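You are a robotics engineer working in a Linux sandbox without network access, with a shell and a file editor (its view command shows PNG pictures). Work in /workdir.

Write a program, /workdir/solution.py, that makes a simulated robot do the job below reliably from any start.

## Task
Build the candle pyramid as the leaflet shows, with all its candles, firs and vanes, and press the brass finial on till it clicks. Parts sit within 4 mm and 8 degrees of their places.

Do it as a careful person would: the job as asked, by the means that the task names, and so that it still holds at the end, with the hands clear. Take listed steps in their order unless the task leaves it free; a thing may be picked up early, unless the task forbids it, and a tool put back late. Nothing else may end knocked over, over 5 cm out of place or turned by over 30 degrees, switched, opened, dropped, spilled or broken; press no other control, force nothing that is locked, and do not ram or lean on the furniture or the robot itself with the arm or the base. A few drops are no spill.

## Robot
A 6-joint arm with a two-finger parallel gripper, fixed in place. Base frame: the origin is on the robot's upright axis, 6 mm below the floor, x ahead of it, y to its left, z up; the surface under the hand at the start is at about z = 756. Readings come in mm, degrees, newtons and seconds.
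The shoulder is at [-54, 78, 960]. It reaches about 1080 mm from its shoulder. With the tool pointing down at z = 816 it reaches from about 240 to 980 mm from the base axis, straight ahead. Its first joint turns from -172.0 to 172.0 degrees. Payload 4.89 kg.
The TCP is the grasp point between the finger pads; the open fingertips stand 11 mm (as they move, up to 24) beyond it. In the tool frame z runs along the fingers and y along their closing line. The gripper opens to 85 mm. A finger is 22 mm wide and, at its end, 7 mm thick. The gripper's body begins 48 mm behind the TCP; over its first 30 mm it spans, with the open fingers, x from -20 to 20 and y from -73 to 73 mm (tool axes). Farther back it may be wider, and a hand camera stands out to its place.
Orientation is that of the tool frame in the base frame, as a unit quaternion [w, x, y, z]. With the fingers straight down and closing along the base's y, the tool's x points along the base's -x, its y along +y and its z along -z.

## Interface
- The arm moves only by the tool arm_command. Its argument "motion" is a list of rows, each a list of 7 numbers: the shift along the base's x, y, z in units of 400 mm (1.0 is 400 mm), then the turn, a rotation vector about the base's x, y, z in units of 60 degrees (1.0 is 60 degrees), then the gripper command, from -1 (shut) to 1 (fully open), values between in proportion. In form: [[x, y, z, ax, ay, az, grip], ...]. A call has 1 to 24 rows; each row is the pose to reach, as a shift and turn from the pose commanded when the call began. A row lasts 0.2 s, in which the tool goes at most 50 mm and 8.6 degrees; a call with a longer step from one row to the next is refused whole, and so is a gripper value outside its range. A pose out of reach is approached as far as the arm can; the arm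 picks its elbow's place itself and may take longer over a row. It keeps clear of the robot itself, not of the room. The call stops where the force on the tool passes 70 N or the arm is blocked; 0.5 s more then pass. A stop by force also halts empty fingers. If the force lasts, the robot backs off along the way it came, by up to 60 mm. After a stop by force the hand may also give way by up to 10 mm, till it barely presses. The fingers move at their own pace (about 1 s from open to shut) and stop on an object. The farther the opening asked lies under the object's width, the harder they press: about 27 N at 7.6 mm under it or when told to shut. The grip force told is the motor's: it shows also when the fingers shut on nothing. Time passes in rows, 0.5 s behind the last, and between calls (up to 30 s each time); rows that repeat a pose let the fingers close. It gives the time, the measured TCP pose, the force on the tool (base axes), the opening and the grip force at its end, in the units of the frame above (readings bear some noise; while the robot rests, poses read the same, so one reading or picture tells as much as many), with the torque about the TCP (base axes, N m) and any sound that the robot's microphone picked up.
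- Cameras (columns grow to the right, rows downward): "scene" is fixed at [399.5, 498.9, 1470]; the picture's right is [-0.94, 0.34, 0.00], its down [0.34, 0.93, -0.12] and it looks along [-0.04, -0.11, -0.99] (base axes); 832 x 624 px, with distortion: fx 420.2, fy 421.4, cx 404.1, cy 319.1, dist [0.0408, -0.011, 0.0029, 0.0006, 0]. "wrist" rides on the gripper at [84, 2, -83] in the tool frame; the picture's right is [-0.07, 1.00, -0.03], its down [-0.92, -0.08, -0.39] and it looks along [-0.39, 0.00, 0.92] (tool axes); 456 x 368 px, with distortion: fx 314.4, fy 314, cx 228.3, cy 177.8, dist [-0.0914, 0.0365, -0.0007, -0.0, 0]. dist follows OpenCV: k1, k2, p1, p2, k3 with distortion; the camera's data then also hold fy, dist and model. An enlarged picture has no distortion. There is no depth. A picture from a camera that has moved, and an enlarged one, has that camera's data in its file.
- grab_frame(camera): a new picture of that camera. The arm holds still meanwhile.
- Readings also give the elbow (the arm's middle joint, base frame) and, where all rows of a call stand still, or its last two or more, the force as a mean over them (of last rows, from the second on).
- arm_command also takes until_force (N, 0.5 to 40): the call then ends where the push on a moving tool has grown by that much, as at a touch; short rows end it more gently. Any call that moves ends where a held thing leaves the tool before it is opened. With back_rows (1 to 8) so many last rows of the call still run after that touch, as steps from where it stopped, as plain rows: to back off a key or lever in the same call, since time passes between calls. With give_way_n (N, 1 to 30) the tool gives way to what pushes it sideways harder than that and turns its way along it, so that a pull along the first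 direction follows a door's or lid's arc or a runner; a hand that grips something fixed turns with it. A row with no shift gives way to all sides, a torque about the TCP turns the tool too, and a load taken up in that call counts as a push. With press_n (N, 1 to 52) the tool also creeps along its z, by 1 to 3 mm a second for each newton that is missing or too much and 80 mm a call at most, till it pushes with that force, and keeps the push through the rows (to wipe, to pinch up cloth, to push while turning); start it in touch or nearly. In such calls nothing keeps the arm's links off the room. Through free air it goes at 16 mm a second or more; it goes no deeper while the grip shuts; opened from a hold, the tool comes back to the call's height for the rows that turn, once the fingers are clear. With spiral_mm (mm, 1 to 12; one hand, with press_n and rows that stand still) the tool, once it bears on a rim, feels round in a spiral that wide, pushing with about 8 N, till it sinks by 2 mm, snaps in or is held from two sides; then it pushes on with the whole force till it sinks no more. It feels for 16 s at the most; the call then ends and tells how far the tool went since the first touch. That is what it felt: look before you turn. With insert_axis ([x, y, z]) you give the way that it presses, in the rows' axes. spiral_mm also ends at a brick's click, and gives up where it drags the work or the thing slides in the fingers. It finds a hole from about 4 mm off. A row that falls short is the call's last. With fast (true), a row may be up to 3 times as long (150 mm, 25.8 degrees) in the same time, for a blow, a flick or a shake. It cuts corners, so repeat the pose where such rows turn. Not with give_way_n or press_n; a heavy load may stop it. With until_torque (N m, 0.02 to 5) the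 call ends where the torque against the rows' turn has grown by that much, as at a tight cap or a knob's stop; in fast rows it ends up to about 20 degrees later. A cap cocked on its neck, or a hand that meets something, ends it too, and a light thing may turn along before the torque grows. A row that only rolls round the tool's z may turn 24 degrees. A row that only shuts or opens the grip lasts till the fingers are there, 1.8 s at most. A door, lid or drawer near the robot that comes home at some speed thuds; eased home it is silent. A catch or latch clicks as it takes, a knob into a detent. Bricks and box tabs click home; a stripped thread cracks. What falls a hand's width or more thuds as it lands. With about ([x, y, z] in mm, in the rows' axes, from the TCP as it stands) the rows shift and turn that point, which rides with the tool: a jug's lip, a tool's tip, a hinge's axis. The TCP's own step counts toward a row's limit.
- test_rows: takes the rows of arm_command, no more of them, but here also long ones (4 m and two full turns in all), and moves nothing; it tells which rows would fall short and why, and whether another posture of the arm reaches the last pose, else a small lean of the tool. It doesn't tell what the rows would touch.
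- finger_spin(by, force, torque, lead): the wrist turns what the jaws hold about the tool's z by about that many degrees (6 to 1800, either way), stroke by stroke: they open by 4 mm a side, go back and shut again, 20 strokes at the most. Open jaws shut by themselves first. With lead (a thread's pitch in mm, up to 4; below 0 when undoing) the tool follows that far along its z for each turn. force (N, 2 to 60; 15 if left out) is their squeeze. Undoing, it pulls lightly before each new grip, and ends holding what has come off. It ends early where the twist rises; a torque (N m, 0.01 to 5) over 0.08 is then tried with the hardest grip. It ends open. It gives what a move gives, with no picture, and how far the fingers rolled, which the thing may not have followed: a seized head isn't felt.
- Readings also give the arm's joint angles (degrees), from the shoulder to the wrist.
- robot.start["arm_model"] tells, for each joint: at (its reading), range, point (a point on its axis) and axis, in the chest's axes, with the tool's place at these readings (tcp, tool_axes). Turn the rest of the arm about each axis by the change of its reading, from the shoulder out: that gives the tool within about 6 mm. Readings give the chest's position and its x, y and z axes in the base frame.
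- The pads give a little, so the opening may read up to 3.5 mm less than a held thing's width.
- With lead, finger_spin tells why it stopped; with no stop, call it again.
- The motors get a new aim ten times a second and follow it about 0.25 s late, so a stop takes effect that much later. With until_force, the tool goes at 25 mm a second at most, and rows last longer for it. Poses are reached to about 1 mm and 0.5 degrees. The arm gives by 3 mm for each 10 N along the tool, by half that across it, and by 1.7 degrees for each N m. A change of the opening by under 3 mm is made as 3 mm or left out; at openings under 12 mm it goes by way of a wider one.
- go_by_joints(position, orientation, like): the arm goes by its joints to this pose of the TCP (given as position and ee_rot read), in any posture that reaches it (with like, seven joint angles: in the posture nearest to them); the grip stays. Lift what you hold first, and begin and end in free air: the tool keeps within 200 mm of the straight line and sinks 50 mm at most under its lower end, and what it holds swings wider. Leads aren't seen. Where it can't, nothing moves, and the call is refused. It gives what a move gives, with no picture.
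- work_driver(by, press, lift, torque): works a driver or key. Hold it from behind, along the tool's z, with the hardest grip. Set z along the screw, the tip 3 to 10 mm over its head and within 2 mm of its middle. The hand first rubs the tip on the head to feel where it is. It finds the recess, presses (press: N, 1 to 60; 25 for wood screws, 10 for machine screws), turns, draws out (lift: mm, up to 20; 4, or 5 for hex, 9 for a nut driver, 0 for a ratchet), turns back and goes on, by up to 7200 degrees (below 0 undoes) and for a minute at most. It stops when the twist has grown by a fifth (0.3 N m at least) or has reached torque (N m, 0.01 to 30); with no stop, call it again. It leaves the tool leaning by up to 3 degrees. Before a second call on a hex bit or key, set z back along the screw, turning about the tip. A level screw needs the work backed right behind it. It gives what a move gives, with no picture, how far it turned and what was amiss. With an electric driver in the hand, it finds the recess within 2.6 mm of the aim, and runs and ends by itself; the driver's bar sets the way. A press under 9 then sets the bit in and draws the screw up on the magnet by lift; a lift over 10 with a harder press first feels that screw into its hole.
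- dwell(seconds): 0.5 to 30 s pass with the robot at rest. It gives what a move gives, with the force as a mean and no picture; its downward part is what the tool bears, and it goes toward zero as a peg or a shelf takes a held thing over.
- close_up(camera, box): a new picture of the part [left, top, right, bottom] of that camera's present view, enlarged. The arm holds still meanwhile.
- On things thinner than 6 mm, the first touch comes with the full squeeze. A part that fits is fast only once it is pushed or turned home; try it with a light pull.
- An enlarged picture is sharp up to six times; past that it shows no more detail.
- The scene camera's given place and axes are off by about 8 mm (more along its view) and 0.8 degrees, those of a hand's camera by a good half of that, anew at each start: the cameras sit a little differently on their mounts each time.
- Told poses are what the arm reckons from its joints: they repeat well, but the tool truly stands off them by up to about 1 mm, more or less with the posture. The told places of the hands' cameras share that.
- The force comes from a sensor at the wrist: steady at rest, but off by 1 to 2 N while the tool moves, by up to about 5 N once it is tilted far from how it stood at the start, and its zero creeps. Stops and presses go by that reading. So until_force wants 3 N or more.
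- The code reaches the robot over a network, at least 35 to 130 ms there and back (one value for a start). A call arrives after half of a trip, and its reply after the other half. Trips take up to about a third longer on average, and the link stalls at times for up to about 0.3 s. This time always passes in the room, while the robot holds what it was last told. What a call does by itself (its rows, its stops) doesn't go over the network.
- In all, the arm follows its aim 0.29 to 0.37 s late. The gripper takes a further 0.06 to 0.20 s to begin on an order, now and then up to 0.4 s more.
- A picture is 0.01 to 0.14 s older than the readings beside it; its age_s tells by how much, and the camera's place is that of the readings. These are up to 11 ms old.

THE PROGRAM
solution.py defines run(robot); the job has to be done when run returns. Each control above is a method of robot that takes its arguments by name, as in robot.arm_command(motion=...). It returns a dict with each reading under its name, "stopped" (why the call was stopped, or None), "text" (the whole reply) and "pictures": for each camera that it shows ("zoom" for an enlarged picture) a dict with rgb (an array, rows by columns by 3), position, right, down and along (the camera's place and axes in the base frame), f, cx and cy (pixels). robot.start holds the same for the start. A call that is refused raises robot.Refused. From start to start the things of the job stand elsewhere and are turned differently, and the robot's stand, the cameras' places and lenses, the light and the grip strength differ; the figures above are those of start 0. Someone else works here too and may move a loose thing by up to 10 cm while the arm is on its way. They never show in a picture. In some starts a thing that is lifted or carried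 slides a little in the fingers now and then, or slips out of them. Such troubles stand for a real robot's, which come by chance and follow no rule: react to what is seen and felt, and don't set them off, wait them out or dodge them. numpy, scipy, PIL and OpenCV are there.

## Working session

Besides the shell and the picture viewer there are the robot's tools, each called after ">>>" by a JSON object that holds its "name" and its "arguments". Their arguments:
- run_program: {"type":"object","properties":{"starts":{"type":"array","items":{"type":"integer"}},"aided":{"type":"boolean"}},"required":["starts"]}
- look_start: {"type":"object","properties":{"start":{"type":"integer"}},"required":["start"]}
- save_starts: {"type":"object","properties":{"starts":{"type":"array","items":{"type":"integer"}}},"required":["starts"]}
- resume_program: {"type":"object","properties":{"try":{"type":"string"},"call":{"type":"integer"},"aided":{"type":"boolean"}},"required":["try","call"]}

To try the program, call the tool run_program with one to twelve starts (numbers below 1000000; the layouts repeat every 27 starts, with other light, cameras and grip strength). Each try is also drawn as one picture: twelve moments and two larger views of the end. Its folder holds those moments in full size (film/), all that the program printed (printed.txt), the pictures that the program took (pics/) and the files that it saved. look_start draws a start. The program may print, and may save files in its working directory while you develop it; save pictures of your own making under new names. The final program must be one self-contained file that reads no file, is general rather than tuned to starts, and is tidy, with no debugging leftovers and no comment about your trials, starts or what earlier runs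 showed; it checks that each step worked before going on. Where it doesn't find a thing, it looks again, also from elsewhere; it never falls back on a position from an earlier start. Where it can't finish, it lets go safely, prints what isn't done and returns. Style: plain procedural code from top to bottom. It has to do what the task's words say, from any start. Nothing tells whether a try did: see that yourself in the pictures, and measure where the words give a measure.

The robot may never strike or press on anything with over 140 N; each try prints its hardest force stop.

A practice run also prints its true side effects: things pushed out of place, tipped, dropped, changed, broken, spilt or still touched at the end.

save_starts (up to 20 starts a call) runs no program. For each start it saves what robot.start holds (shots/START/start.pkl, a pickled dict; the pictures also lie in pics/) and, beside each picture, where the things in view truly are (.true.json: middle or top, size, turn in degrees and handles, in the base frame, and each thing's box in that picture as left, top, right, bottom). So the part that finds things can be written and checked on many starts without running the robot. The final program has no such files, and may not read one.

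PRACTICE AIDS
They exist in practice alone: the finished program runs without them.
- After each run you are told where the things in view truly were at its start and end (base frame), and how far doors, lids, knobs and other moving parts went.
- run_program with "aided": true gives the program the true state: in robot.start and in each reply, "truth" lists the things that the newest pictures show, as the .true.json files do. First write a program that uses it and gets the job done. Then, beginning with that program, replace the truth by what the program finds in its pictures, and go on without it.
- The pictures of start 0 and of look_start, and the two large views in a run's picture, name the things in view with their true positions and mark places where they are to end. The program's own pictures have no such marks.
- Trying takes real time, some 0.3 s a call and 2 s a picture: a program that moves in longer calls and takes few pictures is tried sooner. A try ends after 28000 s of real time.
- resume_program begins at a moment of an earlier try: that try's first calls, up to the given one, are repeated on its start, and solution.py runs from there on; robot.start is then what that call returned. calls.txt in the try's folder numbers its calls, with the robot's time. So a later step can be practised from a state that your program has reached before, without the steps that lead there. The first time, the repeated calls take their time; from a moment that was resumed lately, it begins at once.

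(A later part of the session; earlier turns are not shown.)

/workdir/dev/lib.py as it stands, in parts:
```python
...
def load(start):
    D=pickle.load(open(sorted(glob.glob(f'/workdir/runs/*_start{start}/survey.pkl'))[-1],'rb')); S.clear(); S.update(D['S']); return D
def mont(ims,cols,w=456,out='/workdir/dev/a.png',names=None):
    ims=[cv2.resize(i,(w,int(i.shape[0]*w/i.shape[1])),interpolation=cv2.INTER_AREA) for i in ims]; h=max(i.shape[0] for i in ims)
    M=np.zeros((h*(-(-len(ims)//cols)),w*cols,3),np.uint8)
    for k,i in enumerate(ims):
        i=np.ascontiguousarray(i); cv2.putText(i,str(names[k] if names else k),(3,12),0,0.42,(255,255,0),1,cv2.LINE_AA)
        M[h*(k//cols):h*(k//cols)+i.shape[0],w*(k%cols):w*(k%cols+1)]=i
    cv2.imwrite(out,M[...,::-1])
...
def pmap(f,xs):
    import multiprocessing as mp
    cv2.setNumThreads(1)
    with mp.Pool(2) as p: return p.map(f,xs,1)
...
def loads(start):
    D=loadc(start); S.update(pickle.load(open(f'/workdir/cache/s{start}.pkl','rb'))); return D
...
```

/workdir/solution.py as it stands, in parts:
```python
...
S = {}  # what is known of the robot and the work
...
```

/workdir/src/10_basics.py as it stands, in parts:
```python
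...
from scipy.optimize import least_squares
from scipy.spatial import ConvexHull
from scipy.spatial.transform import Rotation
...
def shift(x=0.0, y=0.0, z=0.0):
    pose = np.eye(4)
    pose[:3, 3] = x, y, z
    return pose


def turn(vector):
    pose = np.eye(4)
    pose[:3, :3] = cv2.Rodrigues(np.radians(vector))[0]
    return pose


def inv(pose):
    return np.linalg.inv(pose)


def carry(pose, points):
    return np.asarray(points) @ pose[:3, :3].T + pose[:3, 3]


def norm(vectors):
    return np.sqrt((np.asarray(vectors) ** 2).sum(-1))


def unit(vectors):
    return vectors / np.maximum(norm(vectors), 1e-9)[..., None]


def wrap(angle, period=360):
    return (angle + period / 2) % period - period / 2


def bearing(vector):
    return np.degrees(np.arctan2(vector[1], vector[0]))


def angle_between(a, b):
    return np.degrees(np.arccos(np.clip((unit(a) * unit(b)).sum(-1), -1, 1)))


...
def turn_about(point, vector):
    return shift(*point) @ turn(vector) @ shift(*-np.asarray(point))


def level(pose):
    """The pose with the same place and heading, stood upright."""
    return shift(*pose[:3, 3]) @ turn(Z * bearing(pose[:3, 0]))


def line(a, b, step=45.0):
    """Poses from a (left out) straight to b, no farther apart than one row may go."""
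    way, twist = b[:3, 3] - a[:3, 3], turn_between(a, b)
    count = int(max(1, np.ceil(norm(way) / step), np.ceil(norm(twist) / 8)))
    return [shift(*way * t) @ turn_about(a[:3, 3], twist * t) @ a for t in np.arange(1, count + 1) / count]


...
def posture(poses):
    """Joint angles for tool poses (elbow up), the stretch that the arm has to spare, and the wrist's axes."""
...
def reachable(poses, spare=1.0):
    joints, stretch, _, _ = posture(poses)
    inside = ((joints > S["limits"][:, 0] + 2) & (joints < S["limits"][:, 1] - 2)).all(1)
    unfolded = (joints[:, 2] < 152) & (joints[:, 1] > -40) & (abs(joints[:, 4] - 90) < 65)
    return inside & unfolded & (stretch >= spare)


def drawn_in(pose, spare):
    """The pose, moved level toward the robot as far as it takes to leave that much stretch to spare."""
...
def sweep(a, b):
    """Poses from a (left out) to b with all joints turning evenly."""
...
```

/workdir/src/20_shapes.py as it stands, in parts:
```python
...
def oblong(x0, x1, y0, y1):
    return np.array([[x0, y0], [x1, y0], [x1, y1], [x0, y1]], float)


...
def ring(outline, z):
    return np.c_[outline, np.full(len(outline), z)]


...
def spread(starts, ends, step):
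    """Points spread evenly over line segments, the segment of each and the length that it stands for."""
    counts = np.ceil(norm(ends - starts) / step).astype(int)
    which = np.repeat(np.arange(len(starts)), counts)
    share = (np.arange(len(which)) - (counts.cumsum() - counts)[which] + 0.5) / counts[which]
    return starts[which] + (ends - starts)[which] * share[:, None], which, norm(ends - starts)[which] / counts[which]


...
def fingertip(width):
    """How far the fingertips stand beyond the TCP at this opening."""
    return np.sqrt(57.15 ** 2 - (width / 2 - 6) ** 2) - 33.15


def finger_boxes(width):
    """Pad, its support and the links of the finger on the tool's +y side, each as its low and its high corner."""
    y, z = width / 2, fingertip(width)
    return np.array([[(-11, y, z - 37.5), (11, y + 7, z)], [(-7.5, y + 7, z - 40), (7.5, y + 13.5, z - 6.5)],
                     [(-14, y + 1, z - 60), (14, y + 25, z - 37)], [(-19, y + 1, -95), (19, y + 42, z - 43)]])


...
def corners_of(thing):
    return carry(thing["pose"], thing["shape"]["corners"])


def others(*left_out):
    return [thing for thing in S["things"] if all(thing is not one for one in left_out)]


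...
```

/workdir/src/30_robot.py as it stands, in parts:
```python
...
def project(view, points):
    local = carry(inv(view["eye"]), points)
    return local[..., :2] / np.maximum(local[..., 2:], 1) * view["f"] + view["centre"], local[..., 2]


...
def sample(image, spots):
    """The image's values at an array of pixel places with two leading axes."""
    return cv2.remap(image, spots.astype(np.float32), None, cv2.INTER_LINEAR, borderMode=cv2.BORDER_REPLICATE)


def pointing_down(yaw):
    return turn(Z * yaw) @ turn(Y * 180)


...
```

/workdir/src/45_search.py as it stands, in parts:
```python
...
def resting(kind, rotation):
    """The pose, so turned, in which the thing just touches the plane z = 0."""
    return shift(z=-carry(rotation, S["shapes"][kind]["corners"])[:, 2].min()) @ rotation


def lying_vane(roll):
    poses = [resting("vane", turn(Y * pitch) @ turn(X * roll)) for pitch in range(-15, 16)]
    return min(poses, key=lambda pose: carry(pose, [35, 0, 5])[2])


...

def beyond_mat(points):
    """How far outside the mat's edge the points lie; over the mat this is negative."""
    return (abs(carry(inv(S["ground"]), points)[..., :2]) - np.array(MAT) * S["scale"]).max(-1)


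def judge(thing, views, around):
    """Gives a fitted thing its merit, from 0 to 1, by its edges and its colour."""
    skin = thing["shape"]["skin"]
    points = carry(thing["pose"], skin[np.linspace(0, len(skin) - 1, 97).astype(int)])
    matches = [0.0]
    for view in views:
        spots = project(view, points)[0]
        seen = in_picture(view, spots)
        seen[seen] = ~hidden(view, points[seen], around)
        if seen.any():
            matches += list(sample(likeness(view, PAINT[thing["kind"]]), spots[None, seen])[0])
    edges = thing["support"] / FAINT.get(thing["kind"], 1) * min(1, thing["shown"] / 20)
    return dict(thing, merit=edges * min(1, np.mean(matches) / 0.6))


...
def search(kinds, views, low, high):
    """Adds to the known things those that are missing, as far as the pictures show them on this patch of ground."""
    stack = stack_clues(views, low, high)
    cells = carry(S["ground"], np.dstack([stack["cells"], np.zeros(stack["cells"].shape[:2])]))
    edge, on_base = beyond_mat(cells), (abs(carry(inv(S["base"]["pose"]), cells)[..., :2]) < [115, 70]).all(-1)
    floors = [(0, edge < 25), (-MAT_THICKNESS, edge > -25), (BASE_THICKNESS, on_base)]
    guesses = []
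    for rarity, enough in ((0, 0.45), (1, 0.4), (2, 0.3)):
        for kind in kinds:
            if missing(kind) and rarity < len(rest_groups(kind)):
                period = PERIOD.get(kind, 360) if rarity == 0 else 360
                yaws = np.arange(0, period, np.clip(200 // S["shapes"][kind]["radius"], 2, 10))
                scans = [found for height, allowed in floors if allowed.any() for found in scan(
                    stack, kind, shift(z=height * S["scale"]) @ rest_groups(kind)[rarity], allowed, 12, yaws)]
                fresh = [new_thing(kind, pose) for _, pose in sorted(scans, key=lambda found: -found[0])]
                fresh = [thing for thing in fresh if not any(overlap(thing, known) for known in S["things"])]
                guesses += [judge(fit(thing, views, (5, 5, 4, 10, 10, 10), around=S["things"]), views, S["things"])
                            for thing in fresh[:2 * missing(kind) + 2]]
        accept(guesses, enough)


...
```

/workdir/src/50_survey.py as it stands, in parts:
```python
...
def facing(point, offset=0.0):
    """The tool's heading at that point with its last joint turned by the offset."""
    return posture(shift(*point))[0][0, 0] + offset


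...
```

View /workdir/dev/a.png

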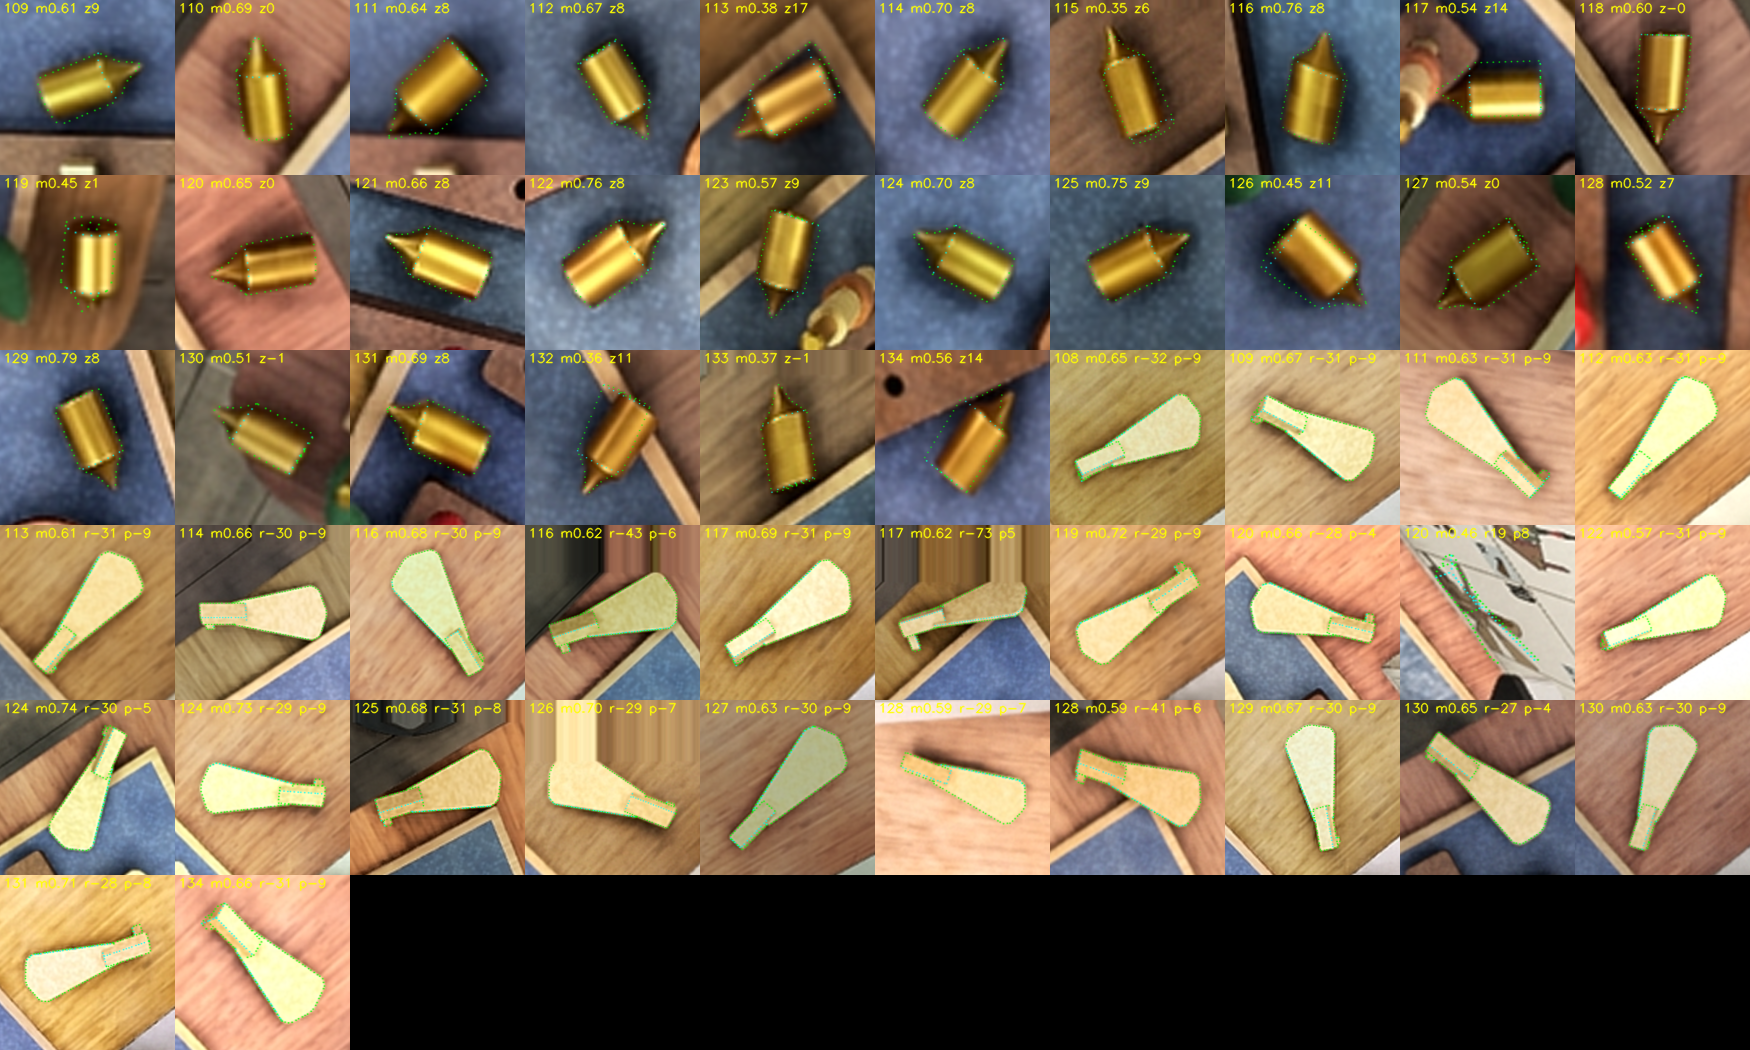

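```bash
cd /workdir && export OMP_NUM_THREADS=1 && cat > /tmp/a.py <<'E'
exec(open('/workdir/dev/lib.py').read())
def one(s):
    sc=load(s)['scene']; D=loads(s)
    u,v=np.meshgrid(np.arange(-520,520,3.),np.arange(520,-260,-3.)); G=carry(S['ground'],np.dstack([u,v,0*u]))
    im=sample(sc['rgb'],project(sc,G)[0]).copy(); cv2.line(im,(0,63),(400,63),(255,0,255),1); return im
R=pmap(one,range(108,132,2))
mont(R,4,347,names=list(range(108,132,2)))
E
python3 /tmp/a.py; grep -h -m3 -i "stopp\|sound" runs/006_start0/printed.txt | cut -c1-600; ls runs/006_start0; sed -n 1,400p runs/006_start0/calls.txt | grep -i "until\|press" | head -5 | cut -c1-300
```

```text
back t 35.7 p [740.5, 290.8, 844.8] cmd [740.5 290.8 844.8] F [-0.6, 0.5, 0.6] T [-0.01, -0.13, -0.01] w 12.8 17.9 stop stopped in row 1: the force on the tool changed by as much as was asked; the commanded pose now lies on the row's line, as far along as the tool got {'stopped in row 1': "the force on the tool changed by as much as was asked; the commanded pose now lies on the row's line, as far along as the tool got"}
fir t 45.6 p [783.4, 179.1, 886.9] cmd [783.4 179.1 886.9] F [-0.3, -0.7, 1.9] T [0.1, -0.1, -0.05] w 45.6 0.0 stop stopped in row 1: the force on the tool changed by as much as was asked; the commanded pose now lies on the row's line, as far along as the tool got {'stops so far': '1, the hardest at 99 N', 'stopped in row 1': "the force on the tool changed by as much as was asked; the commanded pose now lies on the row's line, as far along as the tool got"}
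shaft t 74.2 p [799.4, 231.0, 920.8] cmd [799.4 231.  920.8] F [-0.8, 0.1, 1.1] T [-0.03, -0.12, -0.01] w 35.2 0.0 stop stopped in row 1: the force on the tool changed by as much as was asked; the commanded pose now lies on the row's line, as far along as the tool got {'stops so far': '1, the hardest at 99 N', 'stopped in row 1': "the force on the tool changed by as much as was asked; the commanded pose now lies on the row's line, as far along as the tool got"}
calls.txt
film
film.png
log.pkl
pics
printed.txt
solution.py
```

View /workdir/dev/a.png

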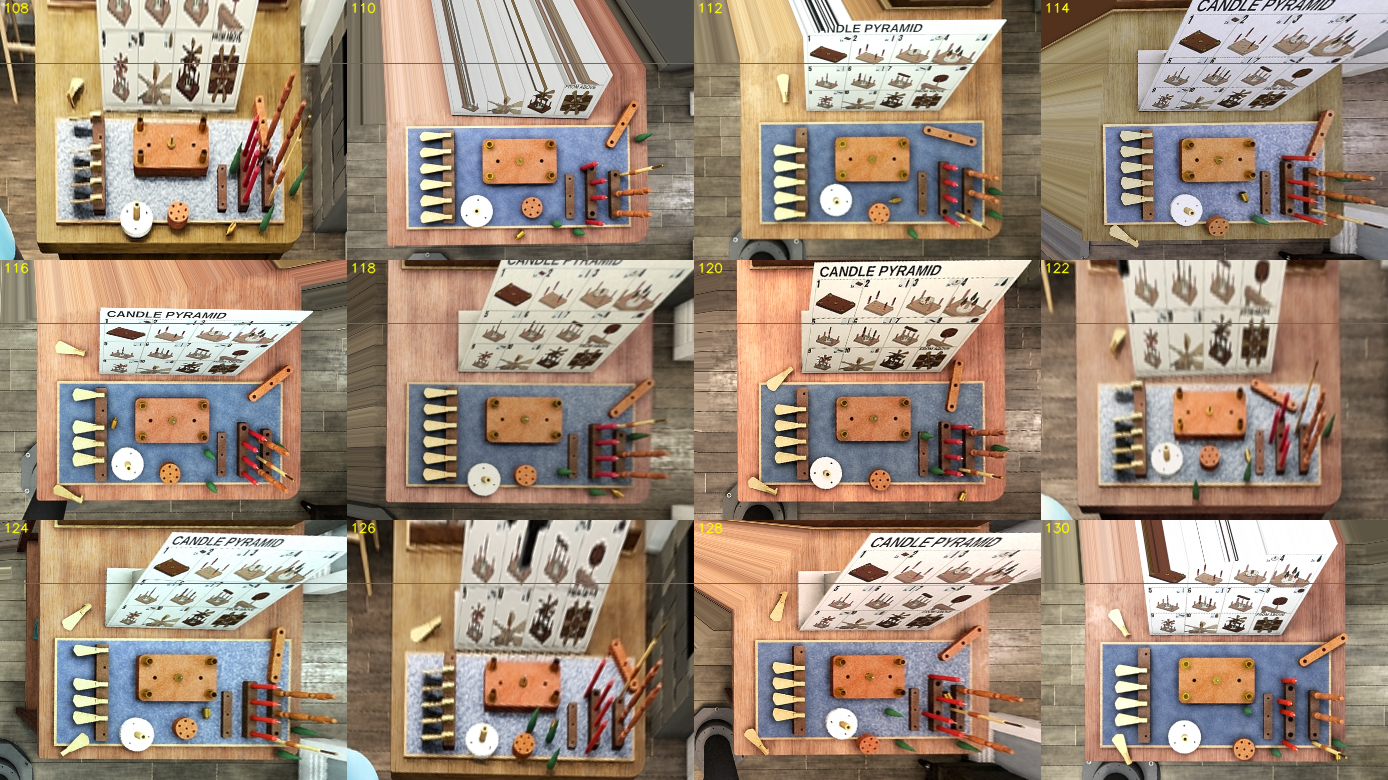

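```bash
cd /workdir && grep -n "until" runs/006_start0/solution.py runs/007_start0/solution.py runs/005_start0/solution.py | cut -c1-260; cut -c1-170 runs/007_start0/printed.txt | head -30
```

```text
runs/006_start0/solution.py:13:        go([*xy,1020],R,width(op)); go([*xy,z+40]); r=go([*xy,z],until_force=8); brief(r,n)
runs/006_start0/solution.py:24:        go([*xy,1050],R); go(p0+[0,0,25]); r=go(p0,until_force=6); brief(r,'back')
runs/007_start0/solution.py:13:        go([*xy,1020],R,width(op)); go([*xy,z+60],hold=2); r=go([*xy,z],until_force=8); brief(r,n)
runs/007_start0/solution.py:24:        go([*xy,1050],R); go(p0+[0,0,25],hold=2); r=go(p0,until_force=6); brief(r,'back')
fir t 22.5 p [777.8, 179.2, 791.5] cmd [778. 179. 791.] F [0.1, -0.1, 0.4] T [0.02, 0.02, -0.01] w 40.0 0.0 stop None {}
 t 24.6 p [777.8, 179.2, 791.4] cmd [778. 179. 791.] F [-0.3, -0.3, 0.4] T [0.05, -0.03, 0.0] w 21.2 20.8 stop None {'mean force': [-0.23, -0.22, 0.35]}
 t 28.7 p [778.2, 179.4, 1050.3] cmd [ 778.  179. 1050.] F [0.3, -0.1, 0.0] T [0.02, 0.04, -0.01] w 21.2 20.2 stop None {'mean force': [-0.14, -0.01, 0.43]}
!! houlder); short by 1.0 mm and 7.0 degrees)
joints allow a turn about the tool's z of: [150.0, -190.0]
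chest position: [-0.0, 0.1, 960.1]
chest axes: [[1.0, 0.0, 0.0], [0.0, 1.0, 0.0], [0.0, 0.0, 1.0]]
back t 42.1 p [778.2, 179.0, 792.8] cmd [778. 179. 791.] F [-1.4, -0.5, 3.8] T [0.06, -0.07, 0.0] w 20.8 20.8 stop None {}
!! e shoulder); short by 2.0 mm and 5.0 degrees)
joints allow a turn about the tool's z of: [350.0, 0.0]
chest position: [-0.0, 0.1, 960.1]
chest axes: [[1.0, 0.0, 0.0], [0.0, 1.0, 0.0], [0.0, 0.0, 1.0]]
shaft t 53.9 p [799.1, 231.1, 876.0] cmd [799. 231. 876.] F [0.0, -0.2, 0.4] T [0.03, 0.0, 0.0] w 35.2 0.1 stop None {}
 t 56.0 p [799.1, 231.1, 876.1] cmd [799. 231. 876.] F [0.0, -0.3, 0.2] T [0.05, 0.0, 0.0] w 9.2 27.0 stop None {'mean force': [-0.04, -0.14, 0.38]}
 t 59.7 p [798.8, 231.4, 1049.6] cmd [ 799.  231. 1050.] F [-0.2, 0.0, 0.2] T [-0.01, -0.03, -0.01] w 9.2 26.9 stop None {'mean force': [-0.33, -0.04, 0.45]}
!! houlder); short by 4.0 mm and 5.0 degrees)
joints allow a turn about the tool's z of: [150.0, -190.0]
chest position: [-0.0, 0.1, 960.1]
chest axes: [[1.0, 0.0, 0.0], [0.0, 1.0, 0.0], [0.0, 0.0, 1.0]]
back t 75.2 p [799.2, 231.2, 876.4] cmd [799. 231. 876.] F [0.2, -0.4, 0.7] T [0.05, 0.04, 0.0] w 9.2 26.5 stop None {}
pillar t 84.3 p [812.0, 286.1, 882.2] cmd [812. 286. 882.] F [-0.1, 0.2, 0.8] T [-0.02, -0.02, 0.01] w 35.2 0.1 stop None {}
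 t 86.4 p [812.0, 286.1, 882.2] cmd [812. 286. 882.] F [0.1, 0.3, 0.7] T [-0.05, 0.0, 0.02] w 16.8 22.2 stop None {'mean force': [0.12, 0.3, 0.76]}
 t 90.1 p [811.5, 285.6, 1049.8] cmd [ 812.  286. 1050.] F [-0.1, 0.0, 0.5] T [0.0, -0.01, -0.01] w 16.8 21.6 stop None {'mean force': [-0.54, -0.04, 0.76]}
!! houlder); short by 6.0 mm and 6.0 degrees)
joints allow a turn about the tool's z of: [150.0, -190.0]
chest position: [-0.0, 0.1, 960.1]
chest axes: [[1.0, 0.0, 0.0], [0.0, 1.0, 0.0], [0.0, 0.0, 1.0]]
back t 107.8 p [812.5, 286.3, 882.2] cmd [812. 286. 882.] F [-0.1, -0.1, 1.3] T [-0.01, 0.02, 0.01] w 16.8 21.4 stop None {}
hub t 119.4 p [535.2, 257.0, 785.9] cmd [535. 257. 786.] F [-0.1, 0.0, 0.3] T [-0.01, -0.02, 0.0] w 80.0 0.1 stop None {}
 t 121.5 p [535.2, 257.0, 786.0] cmd [535. 257. 786.] F [0.1, -0.1, 0.6] T [0.0, 0.02, 0.0] w 60.0 26.2 stop None {'mean force': [-0.11, -0.22, 0.56]}
```

```bash
cd /workdir && cat > src/35_clear.py <<'E'
# ---------------------------------------------------------------- keeping clear

@functools.cache
def hand_boxes(width):
    """Boxes round the +y half of the hand: finger, palm, body, plug, the camera and its strut."""
    x, _, z = S["mount"][:3, 3]
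    body = [[(-a, 0, -160), (a, b, -89)] for a, b in ((38, 19), (31, 31), (19, 38))]
    return np.vstack([finger_boxes(width), body, [[(-20, 0, -95), (20, 32, -48)], [(-59, 0, -127), (0, 18, -81)],
                                                  [(x - 17, 0, z - 36), (x + 28, 20, z + 7)],
                                                  [(0, 0, z - 55), (x + 10, 14, z - 8)]]])


@functools.cache
def hand_corners(width):
    corners = np.array([corner for box in hand_boxes(width) for corner in itertools.product(*box.T)])
    return np.vstack([corners, corners * [1, -1, 1]])


def beyond_mat(points):
    """How far outside the mat's edge the points lie; over the mat this is negative."""
    return (abs(carry(inv(S["ground"]), points)[..., :2]) - np.array(MAT) * S["scale"]).max(-1)


def over_ground(points):
    return points[..., 2] - S["ground"][2, 3] + MAT_THICKNESS * S["scale"] * (beyond_mat(points) > 2)


def obstacles(*left_out):
    """Points on all known things and on the mat's edge."""
    rim = ring(oblong(-1, 1, -1, 1) * MAT * S["scale"], 0)
    return np.vstack([carry(S["ground"], spread(rim, np.roll(rim, -1, 0), 3)[0])]
                     + [carry(thing["pose"], thing["shape"]["skin"]) for thing in others(*left_out)])


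def gap(tool, width, points, enough=12.0):
    """The least distance from the hand to the points, up to what is enough."""
    boxes, local = hand_boxes(round(width)), carry(inv(tool), points)
    local[:, 1] = abs(local[:, 1])
    near = local[((local > boxes[:, 0].min(0) - enough) & (local < boxes[:, 1].max(0) + enough)).all(1)]
    near = near[(near[:, 2] < enough - 70) | (abs(near[:, 0]) < 20 + enough), None]
    return norm(near - np.clip(near, boxes[:, 0], boxes[:, 1])).min(initial=enough)


def arm_gap(tool, points):
    """The least distance from the wrist and the forearm to the points."""
    (joints,), _, (side,), (link,) = posture(tool)
    wrist = carry(tool, -Z * S["hand"])
    elbow = S["shoulder"] + carry(turn(Z * joints[0]) @ turn(Y * joints[1]), Z * S["upper"])
    chain = np.array([carry(tool, -Z * 180), wrist, wrist + S["wrist"] * link, wrist + S["wrist"] * link - 127 * side, elbow])
    offsets, ways = points[points[:, 2] > chain[:, 2].min() - 90, None] - chain[:-1], np.diff(chain, axis=0)
    shares = np.clip((offsets * ways).sum(-1) / norm(ways) ** 2, 0, 1)
    return norm(offsets - shares[..., None] * ways).min(initial=90) - 55


def way_out(tool):
    """The steepest way up on which what is between the open fingers does not meet them."""
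    return unit(Z - tool[2, 1] * tool[:3, 1])


def climb(pose, height, way=Z):
    """Poses from this one upward; they draw in where the arm would not reach."""
    spare = min(8.0, posture(pose)[1][0])
    return [drawn_in(shift(*way * rise) @ pose, spare) for rise in np.linspace(0, height, 1 + int(np.ceil(height / 28)))]


def route(goal):
    """A path up, over and down to the goal that keeps the hand, the arm and what is held off all known things."""
    held, points = S["held"], obstacles(S["held"])
    load = carry(held["in hand"], held["shape"]["skin"][::7]) if held else np.zeros((1, 3))
    hull, tree = np.vstack([hand_corners(round(S["width"])), load]), cKDTree(points)
    loose = [corners_of(thing)[:, 2].max() for thing in S["things"] if thing["kind"] in STEPS and not thing["built"]]
    floor = max([S["ground"][2, 3] + 20] + ([] if held else loose)) + 10
    for height in floor + np.arange(0, 300, 15):
        up, down = (climb(end, max(0, height - carry(end, hull)[:, 2].min())) for end in (S["tool"], goal))
        over = sweep(up[-1], down[-1])
        checked = [pose for a, b in zip(up[-1:] + over, over) for pose in line(a, b, 20)]
        if all(min(gap(pose, S["width"], points), gap(pose, max(S["width"], S["grip"]), points), arm_gap(pose, points),
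                   tree.query(carry(pose, load), distance_upper_bound=13)[0].min()) >= 12 for pose in checked):
            return up[1:] + up[1:][-1:] + over + down[1:][-1:] + down[-2::-1]
    return None


def travel(goal):
    """Goes to the pose by a clear route and tells whether it got there."""
    path = route(goal) if reachable(goal)[0] else None
    return bool(path) and not move(path)["stopped"]


E
cat > src/60_plan.py <<'E'
# ---------------------------------------------------------------- planning grasps

# Where each part may be held, as x and z in its own frame.
HOLDS = {"candle": [(0, 54)], "turntable": [(0, 22)], "fir": [(0, 13)], "shaft": [(0, 98), (0, 60)],
         "pillar": [(0, 85), (0, 107)], "crossbar": [(x, 6) for x in (0, 25, -25, 50, -50, 70, -70)],
         "hub": [(0, 8)], "vane": [(7.5, 5.2), (15.5, 5.2)], "finial": [(0, 15)]}
PLAY = 9  # how much wider than a part the fingers open


@functools.cache
def grasps(kind):
    """Ways to hold a part, the best first: the tool's pose in the part's frame, the width there and a cost."""
    shape, found = S["shapes"][kind], []
    rolls = {"vane": [face + skew for face in (0, 90, 180, 270) for skew in (0, 15, -15)], "crossbar": (0, 15, -15)}
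    pitches = range(-30, 31, 15) if kind in ("vane", "hub", "turntable") else range(-70, 71, 10)
    for (x, z), roll, pitch in itertools.product(HOLDS[kind], rolls.get(kind, [0]), pitches):
        frame = shift(x * S["scale"], 0, z * S["scale"]) @ turn(X * roll) @ turn(Y * (180 + pitch))
        local = carry(inv(frame), shape["points"])
        for aside, depth in itertools.product((0, 6, -6) if kind in ROUND else [0], (-3, -1, 1, 2.5, 4, 5.5, 10, 18)):
            between = local[(abs(local[:, 0] - aside) < 11) & (local[:, 2] < depth) & (local[:, 2] > depth - 37.5)]
            low, high = between[:, 1].min(initial=99), between[:, 1].max(initial=-99)
            if not 8 < high - low < 75:
                continue
            touch = min(norm(np.ptp(between[abs(between[:, 1] - side) < 0.04], axis=0)) for side in (low, high))
            bite = min(depth - between[abs(between[:, 1] - side) < 0.04, 2].min() for side in (low, high))
            tool = frame @ shift(aside, (low + high) / 2, depth - fingertip(high - low))
            if touch > 5 and bite > 2.5 and gap(tool, high - low + PLAY, shape["skin"]) > 3:
                cost = (50 / touch + 30 / bite + 0.3 * abs(aside) + 0.25 * abs(x) + 0.8 * abs(wrap(roll, 90))
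                        + 0.03 * max(0, pitch))
                spins = range(0, PERIOD[kind], 15) if kind in ("turntable", "hub") else [0]
                found += [{"tool": turn(Z * spin) @ tool, "width": high - low, "cost": cost} for spin in spins]
                if kind == "vane":
                    found.append({"tool": tool @ turn(Z * 180), "width": high - low, "cost": cost + 5})
    return sorted(found, key=lambda grasp: grasp["cost"])


def alike(kind):
    """The turns of a part that leave it looking the same."""
    turns = np.array([turn(Z * spin) for spin in range(0, 360, 15 if kind in ROUND else PERIOD.get(kind, 360))])
    if kind in ("pillar", "crossbar"):
        return np.vstack([turns, turns @ turn_about(S["shapes"][kind]["middle"], X * 180)])
    return turns


def strain(tools):
    """A cost for each tool pose from its lean and from the arm's posture; infinite where the arm can't take it."""
    lean, (joints, stretch, _, _) = angle_between(tools[:, :3, 2], -Z), posture(tools)
    cost = (0.2 * lean + 0.002 * lean ** 2 + 0.004 * abs(joints[:, 5]) + 0.3 * np.maximum(0, joints[:, 2] - 140)
            + 0.1 * np.maximum(0, 25 - stretch))
    allowed = reachable(tools, 5) & reachable(shift(z=20) @ tools, 5) & (lean < 56) & (abs(joints[:, 5]) < 165)
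    return np.where(allowed, cost, np.inf)


def crowding(tool, width, points, limit):
    """A cost for how closely the hand passes other things at a grasp and on its way there."""
    corners = carry(tool, np.vstack([hand_corners(round(width)), hand_corners(round(width + PLAY))]))
    tight = over_ground(corners).min()
    if tight < 1:
        return np.inf
    points = points[points[:, 2] > corners[:, 2].min() - 2.5]
    beside, room = points[points[:, 2] > corners[:, 2].min()], 10.0
    tight = min(tight, gap(tool, width, points, 2.5), gap(tool, width + PLAY, points, 2.5))
    for rise in (0, 12, 28, 50, 80, 120):
        pose = drawn_in(shift(*way_out(tool) * rise) @ tool, 5) if rise > 30 else shift(*way_out(tool) * rise) @ tool
        room = gap(pose, width + PLAY, beside, room)
        cost = 4 * (2.5 - tight) + 0.35 * (10 - room) ** 2
        if tight < 0.9 or room < 1.3 or cost > limit:
            return np.inf
    return cost if arm_gap(tool, beside) > 15 else np.inf


def best_pose(poses, grasp, points, limit=np.inf):
    """The cost and the index of that pose of a part in which this grasp is easiest."""
    tools, best = poses @ grasp["tool"], (np.inf, None)
    costs = strain(tools) + S["dice"].random(len(tools)) * min(3 * S["setbacks"], 8)
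    for k in np.argsort(costs):
        if costs[k] < limit:
            total = costs[k] + crowding(tools[k], grasp["width"], points, limit - costs[k])
            if total < limit:
                best, limit = (total, k), total - 0.3
    return best


def near_obstacles(thing, poses):
    points = obstacles(thing)
    distance = cKDTree(poses[:, :2, 3]).query(points[:, :2])[0]
    return points[distance < thing["shape"]["radius"] + 70 + 2 * np.maximum(0, points[:, 2] - poses[:, 2, 3].min())]


def plan(thing, places, limit=np.inf):
    """The cheapest way to take the thing where it is and bring it to one of the places, or None."""
    turns = alike(thing["kind"])
    starts, ends = thing["pose"] @ turns, np.vstack([place @ turns for place in places])
    here, there, best = near_obstacles(thing, starts), near_obstacles(thing, ends), None
    options = [(grasp["cost"] + strain(ends @ grasp["tool"]).min(), strain(starts @ grasp["tool"]).min(), grasp)
               for grasp in grasps(thing["kind"])]
    for least, _, grasp in sorted(options, key=lambda option: option[0] + option[1]):
        taking, start = best_pose(starts, grasp, here, limit - least) if least < limit else (np.inf, None)
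        if start is not None:
            putting, end = best_pose(ends, grasp, there, limit - grasp["cost"] - taking)
            if end is not None:
                best = {"grasp": turns[start] @ grasp["tool"], "width": grasp["width"], "place": end // len(turns),
                        "cost": grasp["cost"] + taking + putting}
                limit = best["cost"] - 1
    return best


E
cat > src/70_places.py <<'E'
# ---------------------------------------------------------------- where the parts go

# For each part: the part that carries it, its seats on that part and how deep it goes on or in.
SEATS = {"candle": ("base", [shift(*cup, 1) for cup in CUPS], 13),
         "turntable": ("base", [shift(z=3)], 12),
         "fir": ("turntable", [seat @ shift(z=-6.8) for seat in FIR_SEATS], 7),
         "shaft": ("turntable", [shift(z=14)], 20),
         "pillar": ("base", [shift(*post, -14.3) for post in POSTS], 14.3),
         "crossbar": ("base", [shift(z=100.4)], 60),
         "hub": ("shaft", [shift(z=115)], 28),
         "vane": ("hub", VANE_SEATS, 13),
         "finial": ("shaft", [shift(z=131)], 12)}


def built(kind):
    return [thing for thing in S["things"] if thing["kind"] == kind and thing["built"]]


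def loose(kind):
    return [thing for thing in S["things"] if thing["kind"] == kind and not thing["built"]]


def seat_pose(kind, number):
    carrier, seats, _ = SEATS[kind]
    seat = seats[number].copy()
    seat[:3, 3] *= S["scale"]
    pose = level(built(carrier)[0]["pose"] @ seat)
    if kind != "vane":
        pose[:3, :3] = S["base"]["pose"][:3, :3]
    if kind == "crossbar":
        left, right = sorted((top_of(pillar) for pillar in built("pillar")), key=lambda top: top @ pose[:3, 0])
        pose = shift(*(left + right)[:2] / 2, pose[2, 3]) @ turn(Z * bearing(right - left))
    return pose


def top_of(thing):
    """The upper end of a round part's axis."""
    return max(carry(thing["pose"], [0 * Z, 2 * thing["shape"]["middle"]]), key=lambda end: end[2])


def free_seats(kind):
    return [number for number in range(STEPS[kind]) if all(thing["seat"] != number for thing in built(kind))]


def free_spots(thing, rest):
    """Roomy places on the mat to put a thing down so that it rests in the given way."""
    points = obstacles(thing)
    tree = cKDTree(points[:, :2])
    rest = shift(*-carry(rest, thing["shape"]["middle"])[:2]) @ rest
    spots = []
    for yaw in [0] if thing["kind"] in ROUND and rest[2, 2] > 0.99 else range(0, 360, 30):
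        poses = [S["ground"] @ shift(u, v) @ turn(Z * yaw) @ rest for u in range(-240, 241, 20) for v in range(-120, 121, 20)]
        outline = thing["shape"]["skin"][::len(thing["shape"]["skin"]) // 30]
        room = np.array([tree.query(carry(pose, outline)[:, :2])[0].min() for pose in poses])
        room *= reachable([shift(*pose[:3, 3] + 30 * Z) @ pointing_down(facing(pose[:3, 3])) for pose in poses], 50)
        spots += [poses[k] for k in np.argsort(-room)[:1] if room[k] > 12]
    return spots


def plan_relay(thing):
    """A plan to put the thing down where, and so turned that, it can be taken better, or None."""
    kind = thing["kind"]
    if kind == "vane":
        roll = np.degrees(np.arctan2(thing["pose"][2, 1], thing["pose"][2, 2]))
        rests = [lying_vane(-30 + wrap(roll + 30) * share) for share in (0, 0.3, 0.5, 0.7, 1)]
    else:
        rests = [resting(kind, turn(Y * tilt)) for tilt in {"finial": (0, 90)}.get(kind, [90 * (kind in ROUND)])]
    for rest in rests:
        spots = free_spots(thing, rest)
        found = spots and plan(thing, spots)
        if found:
            return dict(found, spot=spots[found["place"]], cost=found["cost"] + 100)
    return None


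def plan_part(thing):
    """A plan that brings the part to a free seat, else to a spot on the way; None if it can't be taken."""
    seats = free_seats(thing["kind"])
    limit = {"crossbar": 30, "finial": 24}.get(thing["kind"], 75) + 5 * S["setbacks"]
    found = plan(thing, [seat_pose(thing["kind"], number) for number in seats], limit)
    return dict(found, seat=seats[found["place"]]) if found else plan_relay(thing)


E
python3 - <<'E'
p='src/45_search.py'; s=open(p).read()
i=s.index('def beyond_mat'); j=s.index('def judge'); s=s[:i]+s[j:]
s=s.replace('''    floors = [(0, edge < 25), (-MAT_THICKNESS, edge > -25), (BASE_THICKNESS, on_base)]
''','''    on_table = edge > -25
    for leaflet in loose("leaflet"):
        on_table &= (abs(carry(inv(level(leaflet["pose"])), cells)[..., :2] - [0, 200]) > 195).any(-1)
    floors = [(0, edge < 25), (-MAT_THICKNESS, on_table), (BASE_THICKNESS, on_base)]
''')
open(p,'w').write(s)
p='src/10_basics.py'; s=open(p).read()
s=s.replace('import ConvexHull','import ConvexHull, cKDTree')
open(p,'w').write(s)
E
cat > dev/t_plan.py <<'E'
exec(open('/workdir/dev/lib.py').read())
def one(s):
    D=loads(s); S.update(dice=np.random.default_rng(0),setbacks=0,held=None); msg=f'{s}'; t0=time.time()
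    for f in (grasps,hand_boxes,hand_corners): f.cache_clear()
    for kind in STEPS:
        msg+=' '+kind[:3]+':'
        for _ in range(STEPS[kind]+2):
            if not loose(kind): break
            P=[(p,t) for t in loose(kind) for p in [plan_part(t)] if p]
            if not P: msg+='NONE'; t=loose(kind)[0]; p=dict(seat=free_seats(kind)[0])
            else:
                p,t=(max if kind=='vane' else min)(P,key=lambda x:x[0]['cost']); l=angle_between((t['pose']@p['grasp'])[:3,2],-Z)
                msg+=f"{p['cost']:.0f}"+(f"/{l:.0f}" if l>7 else '')+','
            if 'spot' in p: t['pose']=p['spot']
            else: t.update(pose=seat_pose(kind,p['seat']),seat=p['seat'],built=True)
    return msg+f' t{time.time()-t0:.0f}'
print('\n'.join(pmap(one,[int(a) for a in sys.argv[1:]] or range(108,135))))
E
export OMP_NUM_THREADS=1; timeout 500 python3 dev/t_plan.py 109 110
```

```text
109 can:3,3,3,3, tur:4, fir:12,12,12, sha:3, pil:3,2, cro:12/10, hub:7, van:45/17,10,10,39,39,44, fin:NONE t19
110 can:3,3,3,3, tur:4, fir:11,11,NONE sha:10/10, pil:3,3, cro:130/30,6, hub:7, van:10,10,10,29/12,24/12,24/12, fin:139/23,141/50,9, t25
```

```bash
cd /workdir && export OMP_NUM_THREADS=1 && cat > /tmp/a.py <<'E'
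exec(open('/workdir/dev/lib.py').read())
D=loads(110); S.update(dice=np.random.default_rng(0),setbacks=0,held=None)
def desc(g): T=g['tool']; return f"c{g['cost']:.0f} p{np.degrees(np.arcsin(T[0,2])):.0f} r{np.degrees(np.arctan2(T[1,2],-T[2,2])):.0f} tip{carry(T,Z*fingertip(g['width'])).round(1)} w{g['width']:.1f}"
for k in STEPS:
    t=time.time(); G=grasps(k); print(k,len(G),f'{time.time()-t:.1f}s',desc(G[0]))
for k in ('vane','fir','finial'):
    seen=set()
    for g in grasps(k):
        key=tuple(g['tool'][:3,2].round(2)); low=carry(g['tool'],hand_corners(round(g['width'])))[:,2].min()
        if key not in seen and (k!='fir' or low>7.5) and (k!='vane' or abs(key[1])<.3 and key[2]<0): seen.add(key); print(' ',k,desc(g))
for t in loose('fir'): print(t['pose'][:3,3],norm(t['pose'][:2,3]-[60,0]))
t=max(loose('fir'),key=lambda t:norm(t['pose'][:2,3]))
for p in range(20,80,5):
    T=np.array([shift(*t['pose'][:3,3]+13*Z)@turn(Z*a)@turn(Y*(180+p))@shift(z=-23) for a in range(0,360,5)]); j,sp,_,_=posture(T); k=sp.argmax(); print(p,sp.max().round(),j[k].round())
E
python3 /tmp/a.py
```

```text
candle 344 0.1s c2 p30 r0 tip[ 9.   0.  35.2] w13.2
turntable 248 0.0s c4 p0 r0 tip[ 0.   0.  10.7] w19.8
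fir 270 0.1s c6 p30 r0 tip[ 9.   0.  -3.4] w21.6
shaft 572 0.1s c2 p30 r0 tip[ 9.   0.  76.6] w9.4
pillar 497 0.1s c2 p30 r0 tip[ 9.   0.  64.4] w17.5
crossbar 1716 0.7s c2 p60 r0 tip[8.7 0.  0.6] w24.3
hub 140 0.0s c4 p30 r0 tip[ 9.   0.  -8.1] w59.8
vane 282 0.1s c5 p0 r0 tip[  7.1   0.  -13.1] w10.9
finial 303 0.1s c3 p20 r0 tip[ 6.2  0.  -2.8] w16.9
  vane c5 p0 r0 tip[  7.1   0.  -13.1] w10.9
  vane c6 p15 r0 tip[ 8.5  0.  -0.4] w10.9
  vane c6 p30 r0 tip[8.3 0.  2.7] w10.9
  vane c19 p30 r-15 tip[12.1 -2.2 -3.5] w13.1
  vane c20 p15 r-15 tip[ 9.6 -2.5 -4.4] w13.1
  vane c20 p-15 r-15 tip[ 4.5 -2.5 -4.4] w13.1
  vane c21 p0 r15 tip[ 7.1  2.6 -4.8] w13.1
  vane c21 p0 r-15 tip[ 7.1 -2.6 -4.8] w13.1
  vane c23 p15 r15 tip[ 8.5  1.4 -0.2] w13.1
  vane c23 p30 r15 tip[9.1 0.9 1.5] w13.1
  fir c9 p0 r0 tip[0.  0.  8.2] w21.6
  fir c11 p10 r0 tip[0.4 0.  9.8] w21.6
  fir c11 p-10 r0 tip[-0.4  0.   9.8] w21.6
  fir c12 p20 r0 tip[ 6.5  0.  11.9] w21.6
  fir c12 p30 r0 tip[ 6.4  0.  13.1] w21.6
  fir c12 p-20 r0 tip[-6.5  0.  11.9] w21.6
  fir c13 p-30 r0 tip[-6.4  0.  13.1] w21.6
  fir c15 p40 r0 tip[ 5.2  0.  15.3] w21.6
  fir c16 p-40 r0 tip[-5.2  0.  15.3] w21.6
  fir c17 p-50 r0 tip[-4.6  0.  16.2] w21.6
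  finial c3 p20 r0 tip[ 6.2  0.  -2.8] w16.9
  finial c3 p10 r0 tip[ 3.1  0.  -3.6] w16.9
  finial c3 p30 r0 tip[ 9.   0.  -1.5] w16.9
  finial c3 p0 r0 tip[ 0.   0.  -3.9] w16.9
  finial c3 p40 r0 tip[11.6  0.   0.3] w16.9
  finial c3 p50 r0 tip[13.8  0.   2.5] w16.9
  finial c4 p-10 r0 tip[-3.1  0.  -3.6] w16.9
  finial c4 p60 r0 tip[15.6  0.   5.1] w16.9
  finial c4 p70 r0 tip[16.9  0.   8. ] w16.9
  finial c4 p-20 r0 tip[-6.2  0.  -2.8] w16.9
  finial c4 p-30 r0 tip[-9.   0.  -1.5] w16.9
  finial c5 p-40 r0 tip[-11.6   0.    0.3] w16.9
  finial c5 p-50 r0 tip[-13.8   0.    2.5] w16.9
  finial c5 p-60 r0 tip[-15.6   0.    5.1] w16.9
  finial c6 p-70 r0 tip[-16.9   0.    8. ] w16.9
[905.6  666.55 753.1 ] 1076.7248809195423
[689.92 403.59 752.41] 748.1212255426823
[624.36 434.94 760.49] 712.5181982335506
20 -66.0 [ 30.  89.   0. 108.  87. 171.]
25 -47.0 [ 30.  90.   0. 114.  86. 171.]
30 -31.0 [ 30.  91.   0. 121.  85. 171.]
35 -16.0 [ 30.  92.   0. 127.  84. 171.]
40 -4.0 [ 29.  94.   0. 133.  83. 172.]
45 6.0 [ 29.  89.  14. 147.  82. 172.]
50 13.0 [ 29.  87.  20. 157.  82. 173.]
55 17.0 [ 29.  88.  23. 165.  81. 174.]
60 18.0 [ 29.  89.  24. 173.  80. 174.]
65 16.0 [ 29.  92.  22. 179.  80. 175.]
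70 11.0 [ 28.  95.  19. 183.  79. 176.]
75 3.0 [ 28. 101.  10. 186.  79. 177.]
```

```bash
cd /workdir && export OMP_NUM_THREADS=1 && python3 - <<'E'
p='src/60_plan.py'; s=open(p).read()
s=s.replace('"crossbar": (0, 15, -15)}','"crossbar": (0, 15, -15),\n             "finial": (0, 90)}').replace('touch = min(norm','touch = max(norm').replace('0.35 * (10 - room)','0.17 * (10 - room)')
s=s.replace('else range(-70, 71, 10)','else [45, -45, *range(-70, 71, 10)]')
open(p,'w').write(s)
E
timeout 570 python3 dev/t_plan.py
```

```text
108 can:3,3,3,3, tur:4, fir:12,13,14, sha:3, pil:2,2, cro:7, hub:7, van:18/33,10,10,17,17,18, fin: t25
109 can:3,3,3,3, tur:4, fir:12,12,12, sha:3, pil:2,2, cro:12/10, hub:7, van:43/17,10,10,17,17,22, fin:NONE t28
110 can:3,3,3,3, tur:4, fir:11,11,NONE sha:10/10, pil:3,3, cro:130/30,6, hub:7, van:10,10,10,22,17,17, fin:150/45,9, t32
111 can:3,3,3,3, tur:4, fir:11,11,121/16,119/20,119/20, sha:2, pil:2,2, cro:7, hub:7, van:20/31,15,15,15,16,21, fin:NONE t41
112 can:3,3,3,3, tur:4, fir:11,13,19/11, sha:2, pil:2,7/10, cro:18/20, hub:7, van:18/32,10,10,17,17,22, fin:121/22,139/50,9, t31
113 can:2,3,3,3, tur:4, fir:11,11,11, sha:2, pil:2,2, cro:7, hub:7, van:22/31,15,15,15,17,16, fin:117/15,107,107, t32
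114 can:3,3,3,4, tur:4, fir:12,19/11,32/20, sha:3, pil:3,7/10, cro:130/20,6, hub:10/13, van:29/38,11,11,22,22,17, fin:139/48,10, t35
115 can:2,3,3,3, tur:4, fir:11,12,18, sha:3, pil:2,2, cro:13/10, hub:7, van:10,10,10,22,17,17, fin:NONE t29
116 can:3,3,3,6, tur:4, fir:12,12,18, sha:3, pil:2,2, cro:11/10, hub:7, van:156/33,18/31,18/31,10,22,17,17, fin:116,108,108, t44
117 can:3,3,3,3, tur:4, fir:11,11,12, sha:2, pil:2,2, cro:18/20, hub:8, van:148/10,130/15,130/15,130/15,130/15,130/15,130/15,130/15, fin:143/32,108,153/40, t61
118 can:2,3,3,3, tur:4, fir:11,11,19/10, sha:7/10, pil:2,2, cro:23/20, hub:7, van:10,10,10,17,17,22, fin:NONE t30
119 can:3,3,3,2, tur:4, fir:11,11,18/10, sha:2, pil:2,2, cro:8, hub:7, van:15,15,15,15,16,NONE fin:147/50,8, t73
120 can:3,3,3,3, tur:4, fir:11,12,13, sha:2, pil:3,2, cro:7, hub:7, van:19/28,11,11,23,18,NONE fin:142/50,9, t74
121 can:3,3,5,3, tur:4, fir:11,12,12, sha:2, pil:2,2, cro:8, hub:7, van:11,11,11,18,18,18, fin:127/31,140/50,9, t32
122 can:3,3,3,3, tur:4, fir:12,12,13, sha:3, pil:3,2, cro:9, hub:7, van:18/32,11,11,18,18,22, fin:147/49,9, t29
123 can:2,2,3,2, tur:4, fir:11,12,19/11, sha:2, pil:2,7/10, cro:28/30, hub:9/10, van:15,15,15,19,17,21, fin:151/37,9, t29
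124 can:2,2,3,2, tur:4, fir:10,14,20/9, sha:2, pil:2,7/10, cro:24/20, hub:6, van:32/31,22/32,15,15,16,16, fin:138/48,8, t30
125 can:2,3,3,3, tur:4, fir:11,11,13, sha:2, pil:2,2, cro:9, hub:7, van:134/17,21/30,15,15,15,16,21, fin:141/49,8, t32
126 can:2,3,3,3, tur:4, fir:10,10,12, sha:7/10, pil:2,2, cro:NONE hub:7, van:21/30,10,15,15,16,16, fin:125/39,140/50,8, t36
127 can:3,3,3,3, tur:4, fir:11,12,13, sha:2, pil:2,2, cro:NONE hub:8, van:17/31,10,10,22,17,17, fin:145/49,9, t31
128 can:3,3,3,3, tur:4, fir:12,12,14, sha:2, pil:2,2, cro:8, hub:10/10, van:172/34,153/29,19/31,11,11,22,18,NONE fin:NONE t95
129 can:2,3,3,3, tur:4, fir:12,12,21/11, sha:3, pil:2,4, cro:NONE hub:7, van:18/31,10,10,17,17,22, fin:139/48,9, t35
130 can:2,2,3,2, tur:4, fir:11,13,16, sha:2, pil:2,2, cro:18/21, hub:7, van:21/30,21/33,15,16,18,21, fin:139/49,8, t27
131 can:3,3,3,3, tur:4, fir:12,12,20/11, sha:2, pil:2,2, cro:17/20, hub:7, van:10,10,10,22,17,NONE fin:114,140/50,9, t78
132 can:3,2,3,2, tur:4, fir:11,11,24/20, sha:7/10, pil:2,2, cro:NONE hub:7, van:15,15,15,16,16,17, fin:108,107,107, t44
133 can:3,3,3,4, tur:4, fir:11,12,13, sha:8/10, pil:2,3, cro:NONE hub:7, van:10,10,10,17,17,22, fin:NONE t33
134 can:3,3,3,3, tur:4, fir:11,12,12, sha:2, pil:2,2, cro:NONE hub:9/9, van:42/17,10,10,17,17,22, fin:156/53,9, t30
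```

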